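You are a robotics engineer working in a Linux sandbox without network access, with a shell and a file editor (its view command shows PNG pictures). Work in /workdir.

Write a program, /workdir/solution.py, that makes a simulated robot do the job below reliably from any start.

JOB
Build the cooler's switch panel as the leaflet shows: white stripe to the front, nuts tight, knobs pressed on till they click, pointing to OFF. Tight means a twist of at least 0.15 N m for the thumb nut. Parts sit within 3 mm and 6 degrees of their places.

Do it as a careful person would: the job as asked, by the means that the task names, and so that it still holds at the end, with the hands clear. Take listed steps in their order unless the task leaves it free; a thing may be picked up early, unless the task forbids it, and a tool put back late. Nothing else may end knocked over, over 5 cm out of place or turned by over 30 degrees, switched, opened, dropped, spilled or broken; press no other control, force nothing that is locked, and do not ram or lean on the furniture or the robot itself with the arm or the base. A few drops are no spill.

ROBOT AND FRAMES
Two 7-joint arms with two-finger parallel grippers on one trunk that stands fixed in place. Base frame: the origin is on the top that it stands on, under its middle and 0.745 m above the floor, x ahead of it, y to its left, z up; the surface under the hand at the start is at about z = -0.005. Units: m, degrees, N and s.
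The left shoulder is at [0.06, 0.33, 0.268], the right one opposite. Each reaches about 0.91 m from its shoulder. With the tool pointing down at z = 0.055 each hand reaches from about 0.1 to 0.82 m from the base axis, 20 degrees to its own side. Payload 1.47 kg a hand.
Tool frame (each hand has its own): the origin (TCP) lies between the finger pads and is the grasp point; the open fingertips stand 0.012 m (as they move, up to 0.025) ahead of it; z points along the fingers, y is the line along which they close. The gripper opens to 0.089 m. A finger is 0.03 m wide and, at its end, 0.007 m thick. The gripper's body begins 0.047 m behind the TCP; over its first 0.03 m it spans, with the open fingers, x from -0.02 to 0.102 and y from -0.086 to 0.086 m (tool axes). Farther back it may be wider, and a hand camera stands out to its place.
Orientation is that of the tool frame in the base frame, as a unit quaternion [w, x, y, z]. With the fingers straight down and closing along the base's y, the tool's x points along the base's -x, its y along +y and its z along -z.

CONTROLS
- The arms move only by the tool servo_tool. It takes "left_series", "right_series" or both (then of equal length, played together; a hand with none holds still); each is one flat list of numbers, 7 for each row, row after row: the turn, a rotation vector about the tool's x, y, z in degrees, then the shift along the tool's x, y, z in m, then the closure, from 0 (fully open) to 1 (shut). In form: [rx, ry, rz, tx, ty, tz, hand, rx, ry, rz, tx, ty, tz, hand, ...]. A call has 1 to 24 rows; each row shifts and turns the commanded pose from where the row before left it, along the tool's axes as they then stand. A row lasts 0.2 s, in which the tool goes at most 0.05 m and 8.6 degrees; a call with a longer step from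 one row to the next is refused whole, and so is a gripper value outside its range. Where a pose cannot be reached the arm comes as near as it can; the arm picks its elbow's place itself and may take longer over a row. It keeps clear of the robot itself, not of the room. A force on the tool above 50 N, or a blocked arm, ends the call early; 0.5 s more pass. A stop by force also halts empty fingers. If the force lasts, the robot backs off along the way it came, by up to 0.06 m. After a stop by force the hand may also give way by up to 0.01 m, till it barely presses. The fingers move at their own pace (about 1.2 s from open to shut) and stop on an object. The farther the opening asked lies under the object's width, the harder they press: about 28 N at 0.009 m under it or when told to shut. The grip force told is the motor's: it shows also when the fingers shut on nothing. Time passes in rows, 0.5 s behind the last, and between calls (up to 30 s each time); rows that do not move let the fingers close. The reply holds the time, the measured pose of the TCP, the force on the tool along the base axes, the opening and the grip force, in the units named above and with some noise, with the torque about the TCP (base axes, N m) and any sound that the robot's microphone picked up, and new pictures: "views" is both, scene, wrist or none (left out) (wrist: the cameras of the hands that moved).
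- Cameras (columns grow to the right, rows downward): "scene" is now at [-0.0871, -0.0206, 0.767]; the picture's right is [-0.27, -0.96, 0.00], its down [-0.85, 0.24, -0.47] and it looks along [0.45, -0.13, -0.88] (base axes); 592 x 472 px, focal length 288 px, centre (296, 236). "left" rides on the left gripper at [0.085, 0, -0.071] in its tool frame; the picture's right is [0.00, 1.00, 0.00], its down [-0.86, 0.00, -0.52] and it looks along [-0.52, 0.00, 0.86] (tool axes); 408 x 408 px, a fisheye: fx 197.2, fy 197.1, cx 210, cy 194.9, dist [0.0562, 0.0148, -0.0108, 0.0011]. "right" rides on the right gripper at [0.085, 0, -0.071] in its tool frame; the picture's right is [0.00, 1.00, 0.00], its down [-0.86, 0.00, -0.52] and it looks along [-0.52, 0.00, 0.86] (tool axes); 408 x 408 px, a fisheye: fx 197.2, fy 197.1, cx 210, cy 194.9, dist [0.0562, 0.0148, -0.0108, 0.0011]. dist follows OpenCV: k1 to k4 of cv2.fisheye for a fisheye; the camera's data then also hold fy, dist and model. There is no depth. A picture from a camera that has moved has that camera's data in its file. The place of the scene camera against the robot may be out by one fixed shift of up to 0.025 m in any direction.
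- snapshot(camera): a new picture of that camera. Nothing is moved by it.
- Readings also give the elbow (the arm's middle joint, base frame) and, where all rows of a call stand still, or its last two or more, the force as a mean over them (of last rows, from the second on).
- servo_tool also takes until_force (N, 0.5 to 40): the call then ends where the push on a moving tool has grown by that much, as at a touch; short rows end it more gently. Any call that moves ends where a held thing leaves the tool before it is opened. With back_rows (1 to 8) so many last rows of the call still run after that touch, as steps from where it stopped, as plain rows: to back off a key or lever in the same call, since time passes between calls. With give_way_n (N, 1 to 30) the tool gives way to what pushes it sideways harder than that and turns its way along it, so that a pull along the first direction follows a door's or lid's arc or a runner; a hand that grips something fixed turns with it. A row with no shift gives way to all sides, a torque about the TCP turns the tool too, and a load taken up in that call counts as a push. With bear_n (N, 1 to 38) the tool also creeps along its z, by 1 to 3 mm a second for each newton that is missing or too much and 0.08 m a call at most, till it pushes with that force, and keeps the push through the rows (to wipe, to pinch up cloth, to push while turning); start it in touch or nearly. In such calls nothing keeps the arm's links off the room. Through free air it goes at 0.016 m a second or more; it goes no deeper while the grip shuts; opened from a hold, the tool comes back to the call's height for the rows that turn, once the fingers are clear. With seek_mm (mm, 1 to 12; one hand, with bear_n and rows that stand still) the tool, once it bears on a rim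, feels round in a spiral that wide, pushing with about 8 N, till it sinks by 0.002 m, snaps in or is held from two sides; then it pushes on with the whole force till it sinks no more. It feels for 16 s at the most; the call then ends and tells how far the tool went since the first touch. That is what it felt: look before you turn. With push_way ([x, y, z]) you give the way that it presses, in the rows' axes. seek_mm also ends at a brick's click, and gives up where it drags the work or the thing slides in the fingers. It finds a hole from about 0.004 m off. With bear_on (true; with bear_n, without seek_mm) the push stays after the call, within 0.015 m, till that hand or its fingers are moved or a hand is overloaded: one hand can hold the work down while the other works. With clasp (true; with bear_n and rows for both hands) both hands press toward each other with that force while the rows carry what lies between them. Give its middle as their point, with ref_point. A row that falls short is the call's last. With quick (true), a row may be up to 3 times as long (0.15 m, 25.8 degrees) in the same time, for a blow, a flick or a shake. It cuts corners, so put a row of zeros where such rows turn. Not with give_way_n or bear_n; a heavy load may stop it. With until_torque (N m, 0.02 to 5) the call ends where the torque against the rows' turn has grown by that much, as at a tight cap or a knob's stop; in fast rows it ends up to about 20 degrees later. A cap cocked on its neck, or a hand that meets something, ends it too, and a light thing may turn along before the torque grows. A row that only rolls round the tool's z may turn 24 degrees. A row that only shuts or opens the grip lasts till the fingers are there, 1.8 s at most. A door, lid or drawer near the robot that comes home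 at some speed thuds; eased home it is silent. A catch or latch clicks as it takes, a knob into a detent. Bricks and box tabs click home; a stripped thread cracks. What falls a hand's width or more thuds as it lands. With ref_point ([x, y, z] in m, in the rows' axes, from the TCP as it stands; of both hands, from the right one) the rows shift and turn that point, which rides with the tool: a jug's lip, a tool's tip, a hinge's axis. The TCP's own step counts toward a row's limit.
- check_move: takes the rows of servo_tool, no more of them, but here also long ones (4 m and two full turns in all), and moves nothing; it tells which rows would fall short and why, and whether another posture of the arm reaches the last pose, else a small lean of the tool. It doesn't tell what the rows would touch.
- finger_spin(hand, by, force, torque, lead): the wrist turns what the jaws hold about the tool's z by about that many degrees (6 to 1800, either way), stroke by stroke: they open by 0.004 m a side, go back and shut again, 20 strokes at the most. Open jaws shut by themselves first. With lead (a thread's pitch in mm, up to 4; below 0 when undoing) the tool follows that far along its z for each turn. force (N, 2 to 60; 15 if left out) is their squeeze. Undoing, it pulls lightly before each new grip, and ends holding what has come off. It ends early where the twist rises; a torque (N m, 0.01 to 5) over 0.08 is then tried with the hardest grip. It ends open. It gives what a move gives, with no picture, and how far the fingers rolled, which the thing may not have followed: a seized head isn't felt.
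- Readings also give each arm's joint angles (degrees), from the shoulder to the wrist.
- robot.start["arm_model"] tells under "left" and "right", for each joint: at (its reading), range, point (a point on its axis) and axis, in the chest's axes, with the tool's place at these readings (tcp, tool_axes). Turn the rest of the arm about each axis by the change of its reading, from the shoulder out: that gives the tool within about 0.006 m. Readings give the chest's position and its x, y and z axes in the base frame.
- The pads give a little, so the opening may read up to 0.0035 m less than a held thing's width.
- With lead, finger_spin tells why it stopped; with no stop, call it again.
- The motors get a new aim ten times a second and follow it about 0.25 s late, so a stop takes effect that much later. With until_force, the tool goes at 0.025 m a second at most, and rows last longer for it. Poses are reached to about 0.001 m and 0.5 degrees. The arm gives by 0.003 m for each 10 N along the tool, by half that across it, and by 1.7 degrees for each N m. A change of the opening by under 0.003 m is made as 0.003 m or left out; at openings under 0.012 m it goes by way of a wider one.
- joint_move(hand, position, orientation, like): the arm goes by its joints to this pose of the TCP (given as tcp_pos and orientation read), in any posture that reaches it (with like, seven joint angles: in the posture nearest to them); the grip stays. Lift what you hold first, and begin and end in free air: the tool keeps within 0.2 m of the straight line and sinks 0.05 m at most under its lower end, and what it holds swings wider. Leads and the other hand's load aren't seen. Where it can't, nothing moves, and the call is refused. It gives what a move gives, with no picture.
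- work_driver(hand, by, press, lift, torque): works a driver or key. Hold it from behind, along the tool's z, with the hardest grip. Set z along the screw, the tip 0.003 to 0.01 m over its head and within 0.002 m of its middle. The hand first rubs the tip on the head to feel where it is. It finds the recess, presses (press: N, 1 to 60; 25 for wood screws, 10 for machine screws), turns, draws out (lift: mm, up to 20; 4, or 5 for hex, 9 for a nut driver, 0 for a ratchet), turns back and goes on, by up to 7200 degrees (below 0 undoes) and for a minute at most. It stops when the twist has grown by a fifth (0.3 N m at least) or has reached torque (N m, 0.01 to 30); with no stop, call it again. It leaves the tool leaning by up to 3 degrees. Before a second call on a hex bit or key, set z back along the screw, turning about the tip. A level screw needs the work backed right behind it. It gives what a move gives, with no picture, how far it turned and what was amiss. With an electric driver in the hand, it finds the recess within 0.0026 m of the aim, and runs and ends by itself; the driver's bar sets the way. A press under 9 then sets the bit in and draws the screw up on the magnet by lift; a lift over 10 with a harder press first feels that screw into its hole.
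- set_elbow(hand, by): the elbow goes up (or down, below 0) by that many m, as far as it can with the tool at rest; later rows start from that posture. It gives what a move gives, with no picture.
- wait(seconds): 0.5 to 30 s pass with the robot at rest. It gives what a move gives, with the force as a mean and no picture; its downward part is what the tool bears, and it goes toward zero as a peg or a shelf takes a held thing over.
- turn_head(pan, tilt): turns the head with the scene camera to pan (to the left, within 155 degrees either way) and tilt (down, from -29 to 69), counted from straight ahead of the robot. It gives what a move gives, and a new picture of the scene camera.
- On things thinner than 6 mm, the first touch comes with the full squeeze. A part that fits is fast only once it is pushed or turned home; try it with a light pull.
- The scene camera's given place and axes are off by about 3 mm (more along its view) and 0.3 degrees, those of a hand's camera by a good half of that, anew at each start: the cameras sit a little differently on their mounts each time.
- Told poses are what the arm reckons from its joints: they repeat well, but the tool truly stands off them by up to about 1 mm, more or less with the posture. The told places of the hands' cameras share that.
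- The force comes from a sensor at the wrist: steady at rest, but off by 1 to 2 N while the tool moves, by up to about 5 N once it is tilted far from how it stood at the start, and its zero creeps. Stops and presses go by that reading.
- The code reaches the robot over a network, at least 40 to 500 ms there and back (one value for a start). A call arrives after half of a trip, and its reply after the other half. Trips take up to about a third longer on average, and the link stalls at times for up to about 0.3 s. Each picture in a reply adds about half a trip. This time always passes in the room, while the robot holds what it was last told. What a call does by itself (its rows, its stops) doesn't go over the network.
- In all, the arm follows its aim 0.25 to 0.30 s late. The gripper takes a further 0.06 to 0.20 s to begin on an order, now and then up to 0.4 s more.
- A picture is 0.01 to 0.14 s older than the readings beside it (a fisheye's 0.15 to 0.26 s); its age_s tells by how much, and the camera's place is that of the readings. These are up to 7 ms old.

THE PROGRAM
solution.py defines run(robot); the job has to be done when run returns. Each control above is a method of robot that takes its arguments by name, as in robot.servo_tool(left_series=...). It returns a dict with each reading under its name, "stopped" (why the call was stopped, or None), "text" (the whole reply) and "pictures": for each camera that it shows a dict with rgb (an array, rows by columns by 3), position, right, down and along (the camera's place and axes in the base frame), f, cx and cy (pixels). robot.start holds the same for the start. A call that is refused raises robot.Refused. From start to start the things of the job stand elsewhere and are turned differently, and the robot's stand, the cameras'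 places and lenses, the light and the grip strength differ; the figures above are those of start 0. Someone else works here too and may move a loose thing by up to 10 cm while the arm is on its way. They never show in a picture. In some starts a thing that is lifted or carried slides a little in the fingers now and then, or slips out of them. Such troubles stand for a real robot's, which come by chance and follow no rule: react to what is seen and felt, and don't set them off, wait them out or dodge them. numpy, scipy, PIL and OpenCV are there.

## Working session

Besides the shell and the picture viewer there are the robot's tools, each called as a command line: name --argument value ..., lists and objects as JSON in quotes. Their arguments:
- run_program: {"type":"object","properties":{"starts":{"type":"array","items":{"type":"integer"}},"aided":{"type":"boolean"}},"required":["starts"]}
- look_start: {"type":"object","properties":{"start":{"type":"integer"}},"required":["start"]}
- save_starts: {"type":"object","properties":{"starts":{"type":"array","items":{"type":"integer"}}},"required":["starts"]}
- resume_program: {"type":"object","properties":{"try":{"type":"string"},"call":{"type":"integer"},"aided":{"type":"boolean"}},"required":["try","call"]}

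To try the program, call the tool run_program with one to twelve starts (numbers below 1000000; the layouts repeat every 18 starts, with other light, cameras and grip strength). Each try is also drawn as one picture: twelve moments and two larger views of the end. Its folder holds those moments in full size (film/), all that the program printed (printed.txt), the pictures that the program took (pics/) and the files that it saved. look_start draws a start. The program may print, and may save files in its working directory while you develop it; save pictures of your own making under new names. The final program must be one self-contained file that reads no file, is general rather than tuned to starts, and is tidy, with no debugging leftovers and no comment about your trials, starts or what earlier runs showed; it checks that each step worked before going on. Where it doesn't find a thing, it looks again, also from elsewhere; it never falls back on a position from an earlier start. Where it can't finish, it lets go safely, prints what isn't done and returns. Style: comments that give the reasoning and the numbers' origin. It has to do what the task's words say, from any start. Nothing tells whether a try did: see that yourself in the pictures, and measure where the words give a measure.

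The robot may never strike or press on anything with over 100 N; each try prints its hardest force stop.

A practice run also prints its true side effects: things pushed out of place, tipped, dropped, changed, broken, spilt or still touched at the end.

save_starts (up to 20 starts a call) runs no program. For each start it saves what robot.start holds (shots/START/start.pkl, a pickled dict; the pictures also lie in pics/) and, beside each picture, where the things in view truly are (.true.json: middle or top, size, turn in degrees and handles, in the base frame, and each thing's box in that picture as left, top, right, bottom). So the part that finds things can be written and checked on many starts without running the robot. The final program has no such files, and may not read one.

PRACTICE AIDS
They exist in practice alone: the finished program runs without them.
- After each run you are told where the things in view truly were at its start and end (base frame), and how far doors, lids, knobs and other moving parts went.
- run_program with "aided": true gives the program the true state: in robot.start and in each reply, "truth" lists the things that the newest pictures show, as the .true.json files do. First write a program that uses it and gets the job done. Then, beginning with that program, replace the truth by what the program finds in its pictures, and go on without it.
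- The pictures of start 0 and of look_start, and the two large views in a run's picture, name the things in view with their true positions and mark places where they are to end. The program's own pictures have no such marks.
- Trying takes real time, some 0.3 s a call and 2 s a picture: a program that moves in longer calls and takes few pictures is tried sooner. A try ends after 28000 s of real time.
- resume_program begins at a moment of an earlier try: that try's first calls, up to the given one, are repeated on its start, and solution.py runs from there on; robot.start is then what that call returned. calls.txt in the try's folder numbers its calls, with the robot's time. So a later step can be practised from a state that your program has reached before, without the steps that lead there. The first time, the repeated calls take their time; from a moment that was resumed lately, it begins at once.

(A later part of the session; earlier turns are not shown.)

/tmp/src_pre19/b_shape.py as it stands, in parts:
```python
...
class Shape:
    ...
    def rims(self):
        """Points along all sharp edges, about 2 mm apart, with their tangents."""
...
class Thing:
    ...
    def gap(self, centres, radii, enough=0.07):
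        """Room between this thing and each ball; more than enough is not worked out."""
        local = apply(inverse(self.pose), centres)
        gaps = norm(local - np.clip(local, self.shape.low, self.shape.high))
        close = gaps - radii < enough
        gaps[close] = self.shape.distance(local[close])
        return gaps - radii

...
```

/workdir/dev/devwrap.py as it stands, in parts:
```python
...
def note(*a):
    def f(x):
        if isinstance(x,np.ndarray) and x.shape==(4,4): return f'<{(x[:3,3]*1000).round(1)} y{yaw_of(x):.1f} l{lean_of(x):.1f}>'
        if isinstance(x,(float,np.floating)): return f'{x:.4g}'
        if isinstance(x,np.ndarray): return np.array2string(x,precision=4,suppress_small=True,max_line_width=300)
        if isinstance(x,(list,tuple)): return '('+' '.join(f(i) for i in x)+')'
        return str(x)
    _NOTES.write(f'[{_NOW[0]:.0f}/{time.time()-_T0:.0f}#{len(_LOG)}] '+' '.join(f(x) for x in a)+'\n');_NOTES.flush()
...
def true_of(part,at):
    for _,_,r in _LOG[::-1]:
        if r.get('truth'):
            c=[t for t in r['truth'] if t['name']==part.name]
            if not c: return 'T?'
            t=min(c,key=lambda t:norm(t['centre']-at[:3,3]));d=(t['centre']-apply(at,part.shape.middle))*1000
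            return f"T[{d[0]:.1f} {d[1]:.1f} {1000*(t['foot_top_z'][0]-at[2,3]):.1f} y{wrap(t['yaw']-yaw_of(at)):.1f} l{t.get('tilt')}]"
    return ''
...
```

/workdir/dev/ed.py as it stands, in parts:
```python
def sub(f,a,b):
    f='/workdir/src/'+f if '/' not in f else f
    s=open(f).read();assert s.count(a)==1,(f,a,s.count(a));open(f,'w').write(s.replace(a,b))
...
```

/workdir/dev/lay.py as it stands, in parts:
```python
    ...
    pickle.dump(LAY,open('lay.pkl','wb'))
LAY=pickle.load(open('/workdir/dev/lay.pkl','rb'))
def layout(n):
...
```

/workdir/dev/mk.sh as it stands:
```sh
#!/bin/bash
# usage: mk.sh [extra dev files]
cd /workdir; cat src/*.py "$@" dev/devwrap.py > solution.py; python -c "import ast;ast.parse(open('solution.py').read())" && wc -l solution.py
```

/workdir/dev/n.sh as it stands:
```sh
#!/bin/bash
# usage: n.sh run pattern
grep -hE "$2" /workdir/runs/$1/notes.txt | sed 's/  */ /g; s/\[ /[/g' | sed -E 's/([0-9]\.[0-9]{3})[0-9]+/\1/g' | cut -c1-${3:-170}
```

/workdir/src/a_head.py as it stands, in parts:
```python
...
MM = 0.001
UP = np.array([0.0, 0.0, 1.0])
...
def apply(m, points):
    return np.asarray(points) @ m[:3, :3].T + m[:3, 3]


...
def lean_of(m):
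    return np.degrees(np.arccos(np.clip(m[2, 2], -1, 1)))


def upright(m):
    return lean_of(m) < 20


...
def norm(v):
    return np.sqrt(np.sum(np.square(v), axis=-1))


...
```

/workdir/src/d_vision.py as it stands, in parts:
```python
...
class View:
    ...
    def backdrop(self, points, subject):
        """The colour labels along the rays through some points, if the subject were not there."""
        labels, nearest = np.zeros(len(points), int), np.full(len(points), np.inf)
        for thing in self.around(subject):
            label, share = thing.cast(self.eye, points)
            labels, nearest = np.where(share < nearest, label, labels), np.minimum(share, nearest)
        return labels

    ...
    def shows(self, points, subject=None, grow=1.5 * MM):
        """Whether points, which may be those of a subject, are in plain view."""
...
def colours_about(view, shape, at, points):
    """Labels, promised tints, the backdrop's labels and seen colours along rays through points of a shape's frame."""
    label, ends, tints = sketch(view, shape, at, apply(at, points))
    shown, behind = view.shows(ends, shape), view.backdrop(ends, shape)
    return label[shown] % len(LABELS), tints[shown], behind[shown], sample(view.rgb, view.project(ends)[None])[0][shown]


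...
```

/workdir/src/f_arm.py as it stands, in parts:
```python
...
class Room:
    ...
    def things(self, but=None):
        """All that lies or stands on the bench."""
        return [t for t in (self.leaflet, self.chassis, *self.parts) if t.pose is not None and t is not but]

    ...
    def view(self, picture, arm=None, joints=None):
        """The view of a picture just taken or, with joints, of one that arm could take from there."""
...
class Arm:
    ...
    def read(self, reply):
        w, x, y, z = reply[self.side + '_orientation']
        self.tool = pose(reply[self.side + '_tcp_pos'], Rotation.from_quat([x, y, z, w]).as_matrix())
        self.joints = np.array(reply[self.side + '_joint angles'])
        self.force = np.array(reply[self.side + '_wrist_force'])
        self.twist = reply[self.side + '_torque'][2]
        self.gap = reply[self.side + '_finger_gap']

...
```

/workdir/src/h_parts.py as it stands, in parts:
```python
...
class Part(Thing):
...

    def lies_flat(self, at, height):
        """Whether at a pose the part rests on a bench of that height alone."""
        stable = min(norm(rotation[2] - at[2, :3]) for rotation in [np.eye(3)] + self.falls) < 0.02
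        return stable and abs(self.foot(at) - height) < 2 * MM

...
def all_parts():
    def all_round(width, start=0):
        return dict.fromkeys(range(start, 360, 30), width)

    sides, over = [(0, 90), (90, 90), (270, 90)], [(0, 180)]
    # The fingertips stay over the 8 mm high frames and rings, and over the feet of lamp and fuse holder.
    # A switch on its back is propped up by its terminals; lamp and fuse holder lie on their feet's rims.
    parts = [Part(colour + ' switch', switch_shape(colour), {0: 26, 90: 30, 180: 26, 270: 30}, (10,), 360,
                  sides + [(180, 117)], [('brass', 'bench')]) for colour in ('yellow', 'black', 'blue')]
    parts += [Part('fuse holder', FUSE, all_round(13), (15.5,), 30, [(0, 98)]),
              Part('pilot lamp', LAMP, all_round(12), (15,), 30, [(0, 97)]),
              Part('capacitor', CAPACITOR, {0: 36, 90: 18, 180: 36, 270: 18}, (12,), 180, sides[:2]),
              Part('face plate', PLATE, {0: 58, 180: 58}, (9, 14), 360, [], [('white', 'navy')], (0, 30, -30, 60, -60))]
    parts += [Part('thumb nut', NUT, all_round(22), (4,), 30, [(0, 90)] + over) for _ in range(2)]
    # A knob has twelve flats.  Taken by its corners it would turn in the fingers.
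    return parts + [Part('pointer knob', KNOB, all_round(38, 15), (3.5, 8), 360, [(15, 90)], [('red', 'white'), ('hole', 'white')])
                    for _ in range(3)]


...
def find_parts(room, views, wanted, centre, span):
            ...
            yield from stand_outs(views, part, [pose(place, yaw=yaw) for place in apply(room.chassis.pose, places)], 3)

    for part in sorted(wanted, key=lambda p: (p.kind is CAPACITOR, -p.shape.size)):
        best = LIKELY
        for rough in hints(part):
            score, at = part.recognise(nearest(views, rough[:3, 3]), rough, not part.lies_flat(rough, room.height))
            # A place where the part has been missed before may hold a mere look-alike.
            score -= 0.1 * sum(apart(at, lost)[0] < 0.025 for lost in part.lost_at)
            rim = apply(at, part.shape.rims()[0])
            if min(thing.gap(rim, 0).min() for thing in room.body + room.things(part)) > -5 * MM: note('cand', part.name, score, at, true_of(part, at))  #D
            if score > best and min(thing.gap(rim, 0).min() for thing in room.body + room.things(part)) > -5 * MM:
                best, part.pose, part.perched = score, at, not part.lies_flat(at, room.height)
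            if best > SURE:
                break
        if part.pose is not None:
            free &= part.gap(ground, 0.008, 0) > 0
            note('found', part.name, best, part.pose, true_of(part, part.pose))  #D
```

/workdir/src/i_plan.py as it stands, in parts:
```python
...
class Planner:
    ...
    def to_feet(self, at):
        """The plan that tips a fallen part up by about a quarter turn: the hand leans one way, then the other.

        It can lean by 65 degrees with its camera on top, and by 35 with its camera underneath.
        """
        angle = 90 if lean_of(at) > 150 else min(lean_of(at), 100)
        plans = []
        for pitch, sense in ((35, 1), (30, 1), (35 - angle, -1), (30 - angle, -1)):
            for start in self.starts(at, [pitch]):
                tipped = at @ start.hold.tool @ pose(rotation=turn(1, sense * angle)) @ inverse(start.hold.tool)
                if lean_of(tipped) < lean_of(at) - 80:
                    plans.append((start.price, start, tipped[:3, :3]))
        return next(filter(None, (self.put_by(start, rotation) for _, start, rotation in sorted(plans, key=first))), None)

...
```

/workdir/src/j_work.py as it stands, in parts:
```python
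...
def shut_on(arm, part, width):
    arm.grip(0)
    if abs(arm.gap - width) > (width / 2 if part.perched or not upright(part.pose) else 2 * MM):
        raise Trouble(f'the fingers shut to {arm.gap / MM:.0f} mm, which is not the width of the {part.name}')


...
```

```bash
cd /workdir; grep -hE "twisted|pointed|clicked" runs/022_start8[0-4]/notes.txt | sed 's/  */ /g' | cut -c1-130; cat dev/t53.py; cat dev/t54.py
```

```text
[2735/3099#1317] clicked 4.543 T[0.6 0.8 -0.7 y0.6 l0]
[2763/3126#1332] twisted 4.502 0.03 [-0.7 -0.7 0.5] snap
[2772/3136#1338] pointed 0.4324 T[0.2 0.0 0.6 y0.7 l0]
[3329/3674#1567] twisted -5.435 -0.08 [-1.6 -0.3 0.6] 
[3333/3678#1570] pointed -0.2453 T[0.3 -0.6 1.9 y0.4 l0]
[3371/3720#1596] clicked 0.2244 T[0.1 0.4 -0.1 y-0.1 l0]
[3938/4195#1895] clicked -0.8356 T[-0.0 0.8 -0.7 y-0.0 l0]
[1777/2244#987] clicked 4.641 T[0.4 2.0 0.6 y0.2 l0]
[1798/2267#998] twisted 4.357 0.04 [-1. 1.2 0.8] snap
[1802/2271#1001] pointed 1.016 T[-0.7 0.9 0.6 y-0.1 l0]
[1909/2622#1045] twisted -4.731 -0.02 [-0.8 0.7 1. ] 
[1918/2634#1051] pointed -0.9892 T[-0.5 0.0 1.8 y-0.1 l0]
[1962/2689#1081] clicked -0.9063 T[0.5 -1.0 0.3 y-0.2 l0]
[2125/2959#1154] clicked 0.05967 T[0.0 -0.4 1.1 y-0.2 l0]
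[2033/2768#1004] clicked 4.03 T[0.2 0.1 0.9 y0.1 l0]
[2058/2794#1018] twisted 3.893 0.04 [0.8 0.3 0.5] snap
[2066/2803#1024] pointed 0.2938 T[0.1 0.7 1.8 y-0.2 l0]
[2157/2898#1073] twisted -4.311 0.01 [-0.4 0.3 0.9] 
[2165/2906#1079] pointed -1.076 T[0.2 -0.3 2.6 y0.2 l0]
[2218/2972#1117] clicked -1.193 T[-0.5 -0.1 0.8 y0.3 l0]
[2573/3366#1284] clicked -0.7875 T[0.4 0.0 1.0 y-0.1 l0]
[1791/2137#957] clicked 4.789 T[0.2 -0.5 1.4 y-0.7 l0]
[1817/2171#971] twisted 4.303 0.04 [-1.3 0.6 0.2] snap
[1825/2189#977] pointed 0.8858 T[0.8 0.3 2.7 y0.2 l0]
[1912/2308#1024] twisted -4.663 0 [-1.7 0.2 -0.2] 
[1921/2327#1030] pointed -0.8842 T[0.3 -0.5 2.5 y0.0 l0]
[1959/2394#1054] clicked -1.315 T[-0.5 -0.2 1.6 y0.4 l0]
[2065/2556#1117] clicked 0.2961 T[1.1 -0.5 1.1 y-0.2 l0]
[1604/2009#820] clicked 5.52 T[0.3 0.4 1.1 y0.1 l0]
[1632/2046#834] twisted 5.505 0.06 [ 0.8 -0.5 -0.4] snap
[1640/2068#840] pointed 0.3558 T[1.0 0.6 2.6 y0.3 l0]
[1734/2221#887] twisted -5.47 0.01 [ 0.7 -0.3 -0.3] 
[1743/2233#893] pointed 0.365 T[1.4 0.4 2.4 y-0.7 l0]
[1788/2298#922] clicked 0.5223 T[-0.2 -0.3 1.6 y0.1 l0]
[2067/2773#1049] clicked -0.4588 T[0.0 0.0 1.8 y0.1 l0]
from kp import *
import re
ims=[]
for d in sorted(glob.glob('/workdir/runs/'+sys.argv[1])):
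    L,K=keeps(d.split('/')[-1]);N=[(int(m[1]),m[2]) for l in open(d+'/notes.txt') for m in [re.match(r'\[\d+/\d+#(\d+)\] (.*)',l)] if m]
    for i,(c,t) in enumerate(N):
        if not t.startswith('LETGO'): continue
        name=t[6:t.index(' <')];rest=N[i+1:];j=next((j for j,(_,u) in enumerate(rest) if u.startswith('sits')),None);seg=rest[:j]
        f=next((u for _,u in seg if u.startswith('found')),'');m=re.search(r'(\S+) <.* l(\S+)> (T.*)',f)
        print(d[-2:],c,name[:6],'OK ' if j is not None else 'BAD',sum(u.startswith('PLAN') for _,u in seg),m and (m[1][:4],m[2],m[3]))
from kp import *
# usage: run:call ...  shows the first search after each call, about the true part, with the found pose drawn
ims=[]
for a in sys.argv[1:]:
    d,c=a.split(':');L,K=keeps(d);k=next(k for k in K if k['call']>int(c) and k['tag'] in('search','measure'))
    t=true_at(L,k['call'],k['part'],k['at'][:3,3]);P=np.array(t['centre'])
    V=sorted([v for v in k['views'] if v.shows(P[None]+0.01*UP)[0]] or k['views'],key=lambda v:norm(v.eye-P))
    for v in (V[0],V[min(1,len(V)-1)]):
        im=crop(v,P,(0.7 if 'plate' in k['part'] else 2.2)*norm(v.eye-P)/0.2,190)[0];cv2.putText(im,a[-6:],(2,12),0,0.4,(255,255,0));ims.append(im)
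tile(ims,8,'/tmp/a.png')
```

```bash
cd /workdir; dev/n.sh 022_start87 "LETGO|found thumb|PRINT" 190 | tail -14; echo; dev/n.sh 022_start89 "LETGO|found thumb|PRINT|short|PLAN thumb" 170 | tail -44
```

```text
[752/913#445] found thumb nut 0.398 <[621.5 -387.8 4.2] y-23.6 l90.0> T[0.4 -2.6 -9.2 y40.6 l0]
[795/951#465] LETGO thumb nut <[251.4 -180.9 120.4] y39.4 l179.8>
[799/954#468] PRINT Trying again: (test) thumb nut.
[820/996#477] found thumb nut 0.854 <[254. -179.8 30.9] y68.7 l2.1> T[-0.8 -0.4 1.1 y8.3 l0]
[859/1046#493] found thumb nut 0.592 <[252.5 -180.8 48.9] y13.5 l180.0> T[0.5 0.8 -16.9 y63.5 l0]
[1123/1378#635] found thumb nut 0.204 <[391.1 -317.2 9.8] y0.3 l180.0> T[-150.1 152.2 22.2 y45.7 l0]
[1123/1380#635] PRINT Trying again: no hand can bring what looks like the thumb nut to its seat.
[1148/1429#643] found thumb nut 0.321 <[247.8 -165.3 33.5] y-77.9 l47.3> T[-1.6 0.0 -1.5 y123.9 l0]
[1148/1429#643] PRINT Trying again: no hand can bring what looks like the thumb nut to its seat.
[1181/1488#651] found thumb nut 0.412 <[241.4 -164.1 50.9] y-169.8 l180.0> T[-0.4 -0.9 -18.9 y-144.2 l0]
[1359/1782#711] found thumb nut 0.227 <[265.2 -141.1 8.2] y-137.1 l159.2> T[-22.0 -22.6 23.8 y-176.9 l0]
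[1359/1784#711] PRINT Trying again: no hand can bring what looks like the thumb nut to its seat.
[1403/1849#719] found thumb nut 0.258 <[243.2 -164.9 29.9] y-120.2 l8.1> T[-1.2 -0.2 2.1 y166.2 l0]
[1674/2460#810] PRINT Stopped, because the thumb nut is nowhere to be found within reach. Not done: thumb nut, pointer knob, pointer knob, pointer knob.

[321/429#192] LETGO fuse holder <[211.1 -368.4 115.7] y-94.5 l179.8>
[326/432#195] PRINT Trying again: (test) fuse holder.
[546/656#342] LETGO face plate <[295.5 -347.5 116. ] y-92.8 l179.8>
[551/659#345] PRINT Trying again: (test) face plate.
[624/731#391] PLAN thumb nut right 267.2 True <[0. 0. 29.2] y-30.0 l180.0> [-31. -9. 1. 147. 0. 42. 0.] [83. -67. -48. 171. -46. 74. -10.]
[818/959#496] PLAN thumb nut right 276.4 True <[0. 0. 29.2] y-60.0 l180.0> [-13. -1. -26. 138. -0. 43. 21.] [9. -83. -55. 171. -54. 89. 6.]
[841/979#513] LETGO thumb nut <[381.7 -593.2 145.8] y-60.3 l166.9>
[845/982#516] PRINT Trying again: (test) thumb nut.
[859/1026#525] found thumb nut 0.292 <[267.6 -304.7 58. ] y-2.4 l158.0> T[-40.5 112.1 -23.0 y69.4 l0]
[859/1029#525] PLAN thumb nut left 36.04 False <[-2.9 6.5 -8.4] y120.0 l22.0> [72. 46. 1. 66. -1. 68. -48.] [55. 3. -5. 134. 0. 43. 19.]
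[905/1097#541] found thumb nut 0.437 <[225.6 -194.7 58.1] y-135.8 l180.0> T[0.4 -0.3 -23.1 y-157.2 l0]
[905/1106#541] PLAN thumb nut left 46.77 False <[0. 0. -13.4] y-60.0 l0.0> [75. 21. -2. 106. 1. 53. -4.] [48. 2. 2. 134. -0. 43. 4.]
[1080/1334#603] found thumb nut 0.397 <[476.4 -529.6 10. ] y174.9 l180.0> T[-0.4 0.6 -18.0 y-142.9 l45]
[1080/1336#603] PRINT Trying again: no hand can bring what looks like the thumb nut to its seat.
[1124/1383#611] found thumb nut 0.453 <[478.5 -529.8 10. ] y-141.1 l180.0> T[-2.5 0.8 -18.0 y173.1 l45]
[1124/1387#611] PRINT Trying again: no hand can bring what looks like the thumb nut to its seat.
[1156/1420#619] found thumb nut 0.404 <[229.1 -473.6 14.1] y-136.4 l180.0> T[-3.1 278.6 20.9 y-156.6 l0]
[1156/1421#619] PRINT Trying again: no hand can bring what looks like the thumb nut to its seat.
[1182/1495#627] found thumb nut 0.224 <[223.8 -486.5 12.6] y-137.8 l180.0> T[252.2 -42.5 -20.6 y169.8 l45]
[1182/1497#627] PLAN thumb nut right 326.5 False <[4.8 -8.2 -15.9] y-60.0 l0.0> [-14. -48. -36. 170. -32. 57. 57.] [42. 4. 8. 132. -1. 44. 8.]
[1226/1522#637] short stopped in row 18 (right hand): the force on the tool changed by as much as was asked; the commanded pose now lies on the row's line, as far along a
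[1228/1524#639] PRINT Trying again: the hand does not get down to the thumb nut.
[1228/1526#639] PLAN thumb nut right 355.7 False <[4.8 -8.2 -15.9] y120.0 l0.0> [-16. -47. -33. 170. -29. 55. -127.] [68. -4. 0. 142. 0. 42. 24.]
[1245/1537#649] short stopped in row 18 (right hand): the force on the tool changed by as much as was asked; the commanded pose now lies on the row's line, as far along a
[1247/1539#651] PRINT Trying again: the hand does not get down to the thumb nut.
[1247/1542#651] PLAN thumb nut right 484.5 False <[4.8 -8.2 -15.9] y-60.0 l0.0> [-21. -44. -28. 170. -24. 53. 49.] [54. 4. -4. 132. 0. 44. -24.]
[1264/1553#661] short stopped in row 18 (right hand): the force on the tool changed by as much as was asked; the commanded pose now lies on the row's line, as far along a
[1266/1554#663] PRINT Trying again: the hand does not get down to the thumb nut.
[1266/1557#663] PLAN thumb nut right 521.7 False <[4.8 -8.2 -15.9] y120.0 l0.0> [-23. -43. -26. 170. -22. 53. -135.] [39. 1. 10. 136. -0. 43. -27.]
[1348/1703#691] found thumb nut 0.348 <[477. -530.4 10. ] y-174.8 l180.0> T[-251.0 335.4 25.0 y-118.2 l0]
[1348/1706#691] PRINT Trying again: no hand can bring what looks like the thumb nut to its seat.
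[1391/1792#699] found thumb nut 0.214 <[479. -529.7 10. ] y-162.2 l180.0> T[-3.0 0.7 -18.0 y-165.8 l45]
[1391/1800#699] PRINT Trying again: no hand can bring what looks like the thumb nut to its seat.
[1429/1855#707] found thumb nut 0.382 <[230.4 -472.1 -5.6] y-170.9 l34.0> T[247.7 -53.5 -2.4 y-157.1 l45]
[1429/1856#707] PRINT Trying again: no hand can bring what looks like the thumb nut to its seat.
[1682/2471#793] found thumb nut 0.249 <[689.7 347.7 -4.3] y0.0 l0.0> T[-463.7 -542.7 39.3 y67.0 l0]
[1682/2476#793] PRINT Trying again: no hand can bring what looks like the thumb nut to its seat.
[1909/2789#880] found thumb nut 0.335 <[501.5 -1059.5 6.5] y-131.5 l90.0> T[-20.1 525.8 -14.5 y163.5 l45]
[1909/2789#880] PLAN thumb nut right 204.6 False <[0. 20.9 15.6] y-90.0 l125.0> [-67. 50. 7. 75. 18. 23. 143.] [18. 43. 41. 96. 7. 94. -140.]
[1992/2860#908] found thumb nut 0.387 <[221.1 -494.8 4.1] y-179.7 l104.8> T[253.6 -41.0 -12.1 y-148.3 l45]
[1992/2860#908] PRINT Trying again: no hand can bring what looks like the thumb nut to its seat.
[2156/3070#961] found thumb nut 0.468 <[111.9 -384.4 6.5] y-134.4 l90.0> T[119.2 184.4 28.5 y-158.6 l0]
[2156/3072#961] PRINT Trying again: no hand can bring what looks like the thumb nut to its seat.
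[2430/3355#1049] PRINT Stopped, because the thumb nut is nowhere to be found within reach. Not done: thumb nut, pointer knob, pointer knob, pointer knob.
```

```bash
cd /workdir; dev/n.sh 022_start85 "face plate" 190 | grep -v cand | head -40
```

```text
[38/42#16] found face plate 0.367 <[324.9 -341.4 -5.6] y-90.0 l0.0> T[0.2 0.4 1.6 y0.0 l0]
[648/772#325] PLAN face plate left 141.1 True <[-2.3 0. 33.6] y-0.0 l165.0> [60. 42. 8. 80. 1. 44. -25.] [68. 36. 6. 91. 2. 39. -20.]
[668/787#336] measure face plate 2 0.383 0 <[331.5 -341.5 -5.5] y-88.2 l0.0> 6.584 1.84 T[0.6 -0.5 1.5 y0.2 l0]
[678/793#341] grip face plate 0.057 [0.017 -0.195 -0.678] [0.2 -0.6 -0.3]
[682/798#345] LETGO face plate <[330.4 -315.6 144.5] y-88.2 l165.0>
[688/802#348] PRINT Trying again: (test) face plate.
[710/829#358] found face plate 0.303 <[313.6 -314.4 -5.6] y-90.1 l0.0> T[-2.5 -0.6 1.6 y0.1 l11]
[710/833#358] PLAN face plate left 112.6 True <[0. 0. 30.4] y-0.0 l180.0> [66. 54. 5. 55. -4. 71. -20.] [72. 47. 3. 67. -2. 66. -16.]
[742/853#370] measure face plate 2 0.184 0 <[313.1 -312.8 -3.5] y-89.8 l0.0> 2.708 0.313 T[-2.0 -2.2 -0.5 y-0.2 l11]
[756/862#377] PRINT Trying again: the fingers shut to 62 mm, which is not the width of the face plate.
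[756/865#377] PLAN face plate left 183.9 True <[-30. 0. 30.4] y0.0 l180.0> [70. 45. -4. 70. 3. 65. -24.] [70. 40. 4. 79. -3. 61. -16.]
[776/878#389] measure face plate 2 0.292 0 <[314.8 -314.4 -1. ] y-89.9 l0.0> 3.362 0.044 T[-1.7 -0.6 -3.0 y-0.1 l11]
[789/886#396] PRINT Trying again: the fingers shut to 61 mm, which is not the width of the face plate.
[789/889#396] PLAN face plate left 199.5 True <[0. 0. 30.4] y180.0 l180.0> [76. 55. -16. 55. 14. 72. 153.] [89. 50. -26. 66. 21. 68. 153.]
[810/904#407] measure face plate 2 0.343 0 <[316.9 -316.8 -0. ] y-90.3 l0.0> 3.372 0.398 T[-2.8 1.8 -4.0 y0.3 l11]
[823/914#414] PRINT Trying again: the fingers shut to 60 mm, which is not the width of the face plate.
[823/916#414] PLAN face plate left 216.2 True <[-2.3 0. 33.6] y0.0 l165.0> [58. 37. 10. 89. 0. 41. -25.] [68. 36. 5. 90. 2. 40. -20.]
[844/931#425] measure face plate 2 0.364 0 <[3.177e+02 -3.147e+02 -3.000e-01] y-90.3 l0.0> 2.217 0.073 T[-1.6 -0.3 -3.7 y0.3 l11]
[858/940#432] PRINT Trying again: the fingers shut to 60 mm, which is not the width of the face plate.
[858/944#432] PLAN face plate left 266.1 True <[0. 0. 30.4] y-0.0 l180.0> [71. 55. -5. 54. 5. 72. -24.] [72. 47. 3. 67. -2. 66. -16.]
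[878/959#443] measure face plate 2 0.357 0 <[3.190e+02 -3.148e+02 -3.000e-01] y-90.6 l0.0> 1.347 0.251 T[-1.9 -1.2 -3.7 y-0.4 l11]
[891/968#450] PRINT Trying again: the fingers shut to 60 mm, which is not the width of the face plate.
[891/970#450] PLAN face plate left 280.7 True <[-32.3 0. 33.6] y-0.0 l165.0> [58. 32. 8. 97. 4. 38. -29.] [64. 31. 9. 100. 1. 36. -20.]
[908/984#461] measure face plate 2 0.359 0 <[319.9 -315.1 -1. ] y-90.6 l0.0> 1.182 0.057 T[-1.8 -0.9 -3.0 y-0.4 l10]
[922/994#468] PRINT Trying again: the fingers shut to 61 mm, which is not the width of the face plate.
[922/999#468] PLAN face plate right 305.4 False <[0. 0. 35.4] y-180.0 l180.0> [0. -33. 3. 167. 3. 46. -88.] [50. 4. 2. 132. -0. 43. -67.]
[942/1014#475] measure face plate 2 0.299 0 <[321.1 -316.3 -1.2] y-91.0 l0.0> 1.638 0.334 T[-2.0 0.3 -2.8 y-0.0 l10]
[951/1021#480] grip face plate 0.057 [-0.403 0.632 1.191] [-0.7 -0.4 -0.4]
[970/1048#490] PLAN face plate left 26.13 True <[0. 0. 30.4] y-0.0 l180.0> [29. -1. 20. 138. 0. 42. -12.] [72. 47. 2. 67. -2. 66. -16.]
[997/1067#503] measure face plate 2 0.563 0 <[329.5 19.8 -5.3] y-60.2 l0.0> 1.504 0.460 T[0.6 -0.8 1.3 y0.2 l0]
[1006/1075#508] grip face plate 0.057 [-0.590 0.458 0.614] [-0.8 0.2 -0.2]
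[1033/1106#523] sits face plate 0.739 4.587e-16 T[-0.2 -1.0 1.1 y-0.2 l0]
```

```bash
cd /workdir; dev/n.sh 022_start87 "." 190 | awk -F'#' '{split($2,a,"]"); if (a[1]>=465 && a[1]<=505) print}' | grep -vE "move|sweep" | head -30; cd dev; python t54.py 022_start87:465 022_start87:640 022_start89:600 022_start89:690
```

```text
[795/951#465] LETGO thumb nut <[251.4 -180.9 120.4] y39.4 l179.8>
[799/954#468] PRINT Trying again: (test) thumb nut.
[820/972#477] cand thumb nut 0.035 <[132.9 -338.7 -6.6] y0.0 l0.0> T[120.1 158.7 38.6 y77.0 l0]
[820/973#477] cand thumb nut 0.051 <[136.5 -320.9 4.2] y-12.1 l90.0> T[117.9 147.9 27.8 y89.1 l0]
[820/975#477] cand thumb nut 0.065 <[128.2 -305.5 4.2] y2.2 l90.0> T[124.5 132.6 27.8 y74.8 l0]
[820/976#477] cand thumb nut 0.037 <[134. -335.2 7.7] y0.0 l180.0> T[119.0 155.2 24.3 y77.0 l0]
[820/996#477] cand thumb nut 0.854 <[254. -179.8 30.9] y68.7 l2.1> T[-0.8 -0.4 1.1 y8.3 l0]
[820/996#477] found thumb nut 0.854 <[254. -179.8 30.9] y68.7 l2.1> T[-0.8 -0.4 1.1 y8.3 l0]
[820/1002#477] PLAN thumb nut left 66.22 False <[-0.2 -0.7 28.9] y-120.0 l177.9> [75. 21. -6. 108. 3. 51. 16.] [47. -6. 7. 144. 1. 42. 2.]
[848/1020#484] measure thumb nut 2 0 0 <[253.1 -181. 30.9] y86.5 l2.1> 1.463 17.74 T[0.1 0.9 1.1 y-9.5 l0]
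[859/1031#493] cand thumb nut 0.028 <[107.6 -261.9 4.2] y0.9 l90.0> T[145.2 89.0 27.8 y76.1 l0]
[859/1032#493] cand thumb nut 0.020 <[138.5 -337.6 7.7] y0.8 l180.0> T[114.5 157.6 24.3 y76.2 l0]
[859/1032#493] cand thumb nut 0.015 <[140. -317.3 -6.6] y0.0 l0.0> T[113.0 137.3 38.6 y77.0 l0]
[859/1034#493] cand thumb nut 0.013 <[128.8 -286. 4.2] y-2.9 l90.0> T[124.6 113.1 27.8 y79.9 l0]
[859/1046#493] cand thumb nut 0.592 <[252.5 -180.8 48.9] y13.5 l180.0> T[0.5 0.8 -16.9 y63.5 l0]
[859/1046#493] found thumb nut 0.592 <[252.5 -180.8 48.9] y13.5 l180.0> T[0.5 0.8 -16.9 y63.5 l0]
[859/1058#493] PLAN thumb nut left 37.31 False <[0. 0. -13.4] y60.0 l0.0> [66. 21. 4. 108. -2. 51. 24.] [57. -6. -3. 144. -0. 42. 8.]
[881/1073#499] measure thumb nut 2 0.635 0 <[252.4 -180.6 48.9] y15.0 l180.0> 0.212 1.514 T[0.6 0.6 -16.9 y62.0 l0]
[886/1077#504] grip thumb nut 0.022 [-0.199 1.118 0.700] [0.1 -1.3 0.9]
```

View /tmp/a.png

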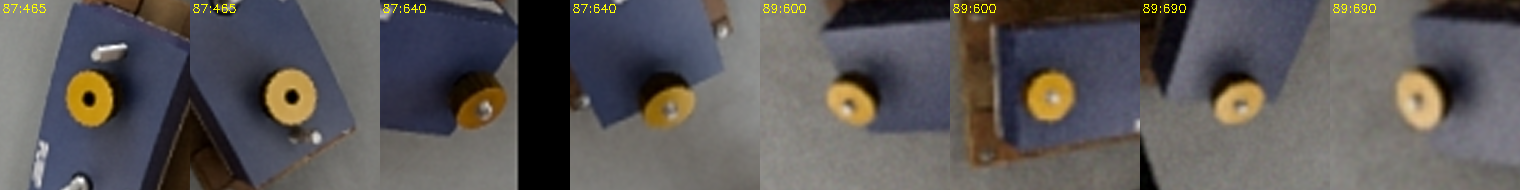

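```bash
cd /workdir; dev/n.sh 022_start87 "." 190 | awk -F'#' '{split($2,a,"]"); if ((a[1]>=425 && a[1]<=465) || (a[1]>=505 && a[1]<=635)) print}' | grep -vE "move|sweep|cand|turn|tight" | head -50
```

```text
[715/870#437] found thumb nut 0.554 <[429.6 -363.1 -1. ] y37.7 l88.9> T[111.0 -127.3 -6.0 y-16.7 l90]
[715/870#437] PRINT Trying again: no hand can bring what looks like the thumb nut to its seat.
[752/913#445] found thumb nut 0.398 <[621.5 -387.8 4.2] y-23.6 l90.0> T[0.4 -2.6 -9.2 y40.6 l0]
[752/914#445] PLAN thumb nut right 183.5 True <[0. 0. 29.2] y-30.0 l180.0> [-9. 25. 2. 103. -1. 52. 24.] [44. -39. -2. 169. -1. 50. 4.]
[778/930#451] measure thumb nut 2 0.721 0 <[619.1 -397.3 -6.8] y0.0 l0.0> 0.896 0 T[-0.1 0.3 1.8 y17.0 l0]
[786/935#456] grip thumb nut 0.021 [-0.380 -0.412 0.358] [-0.2 -0.2 0.7]
[794/949#462] pin 2 0.75 [-137.601 1.727 37. ]
[795/951#465] LETGO thumb nut <[251.4 -180.9 120.4] y39.4 l179.8>
[894/1085#511] settled [0.031 0.059 -0.326 ] 0.232 -0.166
[896/1088#512] touch 3 [-0.455 0.060 4.126 ] [0.1 -1. 1. ] T[0.6 0.7 -16.8 y61.3 l0]
[899/1096#514] PLAN thumb nut left 159 False <[2.4 4.1 -17.5] y60.0 l30.0> [52. 26. -1. 101. 3. 83. 4.] [104. 38. -47. 113. -18. 81. 136.]
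[910/1105#520] measure thumb nut 2 0.72 0 <[284.7 19.9 -6.9] y0.0 l0.0> 14.67 180 T[0.3 0.1 1.9 y75.0 l0]
[910/1106#520] PLAN thumb nut left 70.39 True <[0. 0. 29.2] y-30.0 l180.0> [54. -6. 1. 144. 0. 42. 24.] [68. 18. 2. 112. -1. 50. 20.]
[918/1113#526] measure thumb nut 2 0.722 0 <[285.1 19.3 -7.2] y0.0 l0.0> 0.749 0 T[-0.1 0.7 2.2 y75.0 l0]
[926/1119#531] grip thumb nut 0.021 [-0.265 0.269 -0.120] [0.2 -1.1 0.8]
[936/1132#537] pin 2 0.697 [-137.169 -0.000 37. ]
[940/1140#543] settled [0.027 0.011 -0.248] 0.202 -0.167
[943/1145#544] touch 3 [0.472 0.648 4.948] [0.9 -1.2 0.5] T[-0.2 0.6 2.2 y74.6 l0]
[950/1150#550] sits thumb nut 0.807 -6.141e-14 T[0.2 1.2 2.2 y74.7 l0]
[957/1155#556] measure thumb nut 2 0.774 0 <[240.1 -164.9 35.8] y-20.7 l0.0> 1.344 3.622e-06 T[-0.1 -0.1 2.2 y74.7 l0]
[961/1158#560] stroke 180 180 [65.4 24. 4.8 114.7 -2.7 41.4 21.3]
[1090/1337#618] PLAN thumb nut right 193.4 False <[0. 21. 13.9] y-90.0 l120.0> [-72. 37. 57. 112. -0. 45. 92.] [-53. 60. 79. 144. 1. 36. -101.]
[1103/1347#626] measure thumb nut 2 0 0 <[621.5 -387.8 4.2] y-23.6 l90.0> 0 0 T[-377.6 229.4 27.8 y69.6 l0]
[1123/1378#635] found thumb nut 0.204 <[391.1 -317.2 9.8] y0.3 l180.0> T[-150.1 152.2 22.2 y45.7 l0]
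[1123/1380#635] PRINT Trying again: no hand can bring what looks like the thumb nut to its seat.
```

```bash
cd /workdir/dev; cat ed.py; cat > /tmp/e.py <<'EOF'
import sys; sys.path.insert(0,'/workdir/dev')
from ed import *
sub('d_vision', """    shown, behind = view.shows(ends, shape), view.backdrop(ends, shape)
""", """    # The ground is taken 3 mm higher, or what the shape lies on would count as hiding it.
    shown, behind = view.shows(ends + np.outer(label == 0, 3 * MM * UP), shape), view.backdrop(ends, shape)
""")
sub('h_parts', """(4,), 30, [(0, 90)] + over)""", """(4,), 30, [(0, 47), (0, 90)] + over)""")
sub('h_parts', """    # A switch on its back is propped up by its terminals; lamp and fuse holder lie on their feet's rims.""",
 """    # A switch on its back is propped up by its terminals; lamp, fuse holder and nut can lie on their feet's rims.""")
sub('i_plan', """if lean_of(tipped) < lean_of(at) - 80:""", """if lean_of(tipped) < lean_of(at) - angle + 12:""")
sub('h_parts', """            rim = apply(at, part.shape.rims()[0])
            if min(thing.gap(rim, 0).min() for thing in room.body + room.things(part)) > -5 * MM: note('cand', part.name, score, at, true_of(part, at))  #D
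            if score > best and min(thing.gap(rim, 0).min() for thing in room.body + room.things(part)) > -5 * MM:
""", """            if not any(part.overlaps(at, thing) for thing in room.body + room.things(part)): note('cand', part.name, score, at, true_of(part, at))  #D
            if score > best and not any(part.overlaps(at, thing) for thing in room.body + room.things(part)):
""")
sub('h_parts', """    def lies_flat(self, at, height):""", """    def overlaps(self, at, thing):
        \"\"\"Whether at a pose the part would lie deeper in a thing than a rough fit can explain.\"\"\"
        rim, middle = apply(at, self.shape.rims()[0]), apply(at, [self.shape.middle])
        return thing.gap(rim, 0).min() < -5 * MM or thing.gap(middle, 0).min() < 0

    def lies_flat(self, at, height):""")
sub('j_work', """    if abs(arm.gap - width) > (width / 2 if part.perched or not upright(part.pose) else 2 * MM):
""", """    # A part that leans by 10 degrees is up to a twelfth wider between the fingers.
    tolerance = width / 2 if part.perched or not upright(part.pose) else max(2 * MM, width / 12)
    if abs(arm.gap - width) > tolerance:
""")
EOF
python /tmp/e.py; cd ..; dev/mk.sh; awk 'length>120' src/*.py | grep -v '#D' | wc -l; awk 'length>110' src/*.py | grep -v '#D' | wc -l;  awk 'length>100' src/*.py | grep -v '#D' | wc -l
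```

```text
def sub(f,a,b):
    f='/workdir/src/'+f if '/' not in f else f
    s=open(f).read();assert s.count(a)==1,(f,a,s.count(a));open(f,'w').write(s.replace(a,b))
def cut(f,a,b,new):
    """replace from a up to (not including) b"""
    f='/workdir/src/'+f if '/' not in f else f
    s=open(f).read();i=s.index(a);j=s.index(b,i) if b else len(s);open(f,'w').write(s[:i]+new+s[j:])
2115 solution.py
26
83
179Traceback (most recent call last):
  File "/tmp/e.py", line 3, in <module>
    sub('d_vision', """    shown, behind = view.shows(ends, shape), view.backdrop(ends, shape)
    ~~~^^^^^^^^^^^^^^^^^^^^^^^^^^^^^^^^^^^^^^^^^^^^^^^^^^^^^^^^^^^^^^^^^^^^^^^^^^^^^^^^^^^^^^^
    """, """    # The ground is taken 3 mm higher, or what the shape lies on would count as hiding it.
    ^^^^^^^^^^^^^^^^^^^^^^^^^^^^^^^^^^^^^^^^^^^^^^^^^^^^^^^^^^^^^^^^^^^^^^^^^^^^^^^^^^^^^^^^^^^^^^^^^^
        shown, behind = view.shows(ends + np.outer(label == 0, 3 * MM * UP), shape), view.backdrop(ends, shape)
        ^^^^^^^^^^^^^^^^^^^^^^^^^^^^^^^^^^^^^^^^^^^^^^^^^^^^^^^^^^^^^^^^^^^^^^^^^^^^^^^^^^^^^^^^^^^^^^^^^^^^^^^
    """)
    ^^^^
  File "/workdir/dev/ed.py", line 3, in sub
    s=open(f).read();assert s.count(a)==1,(f,a,s.count(a));open(f,'w').write(s.replace(a,b))
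      ~~~~^^^
FileNotFoundError: [Errno 2] No such file or directory: '/workdir/src/d_vision'
```

```bash
cd /workdir/dev; sed -i "s#f='/workdir/src/'+f if '/' not in f else f#f='/workdir/src/'+f.replace('.py','')+'.py' if '/' not in f else f#" ed.py
python - <<'EOF'
s=open('/tmp/e.py').read()
a=s.index('\\"\\"\\"Whether at a pose the part would lie deeper'); b=s.index('    def lies_flat(self, at, height):""")')
s=s[:a]+'''\\"\\"\\"Whether at a pose the part would lie in its twin's place, or deeper in a thing than a rough fit explains.\\"\\"\\"
        twin = thing.name == self.name and norm(apply(at, self.shape.middle) - thing.middle) < 12 * MM
        return twin or thing.gap(apply(at, self.shape.rims()[0]), 0).min() < -5 * MM

'''+s[b:]
open('/tmp/e.py','w').write(s)
EOF
python /tmp/e.py; cd ..; dev/mk.sh
```

```text
2122 solution.py
```

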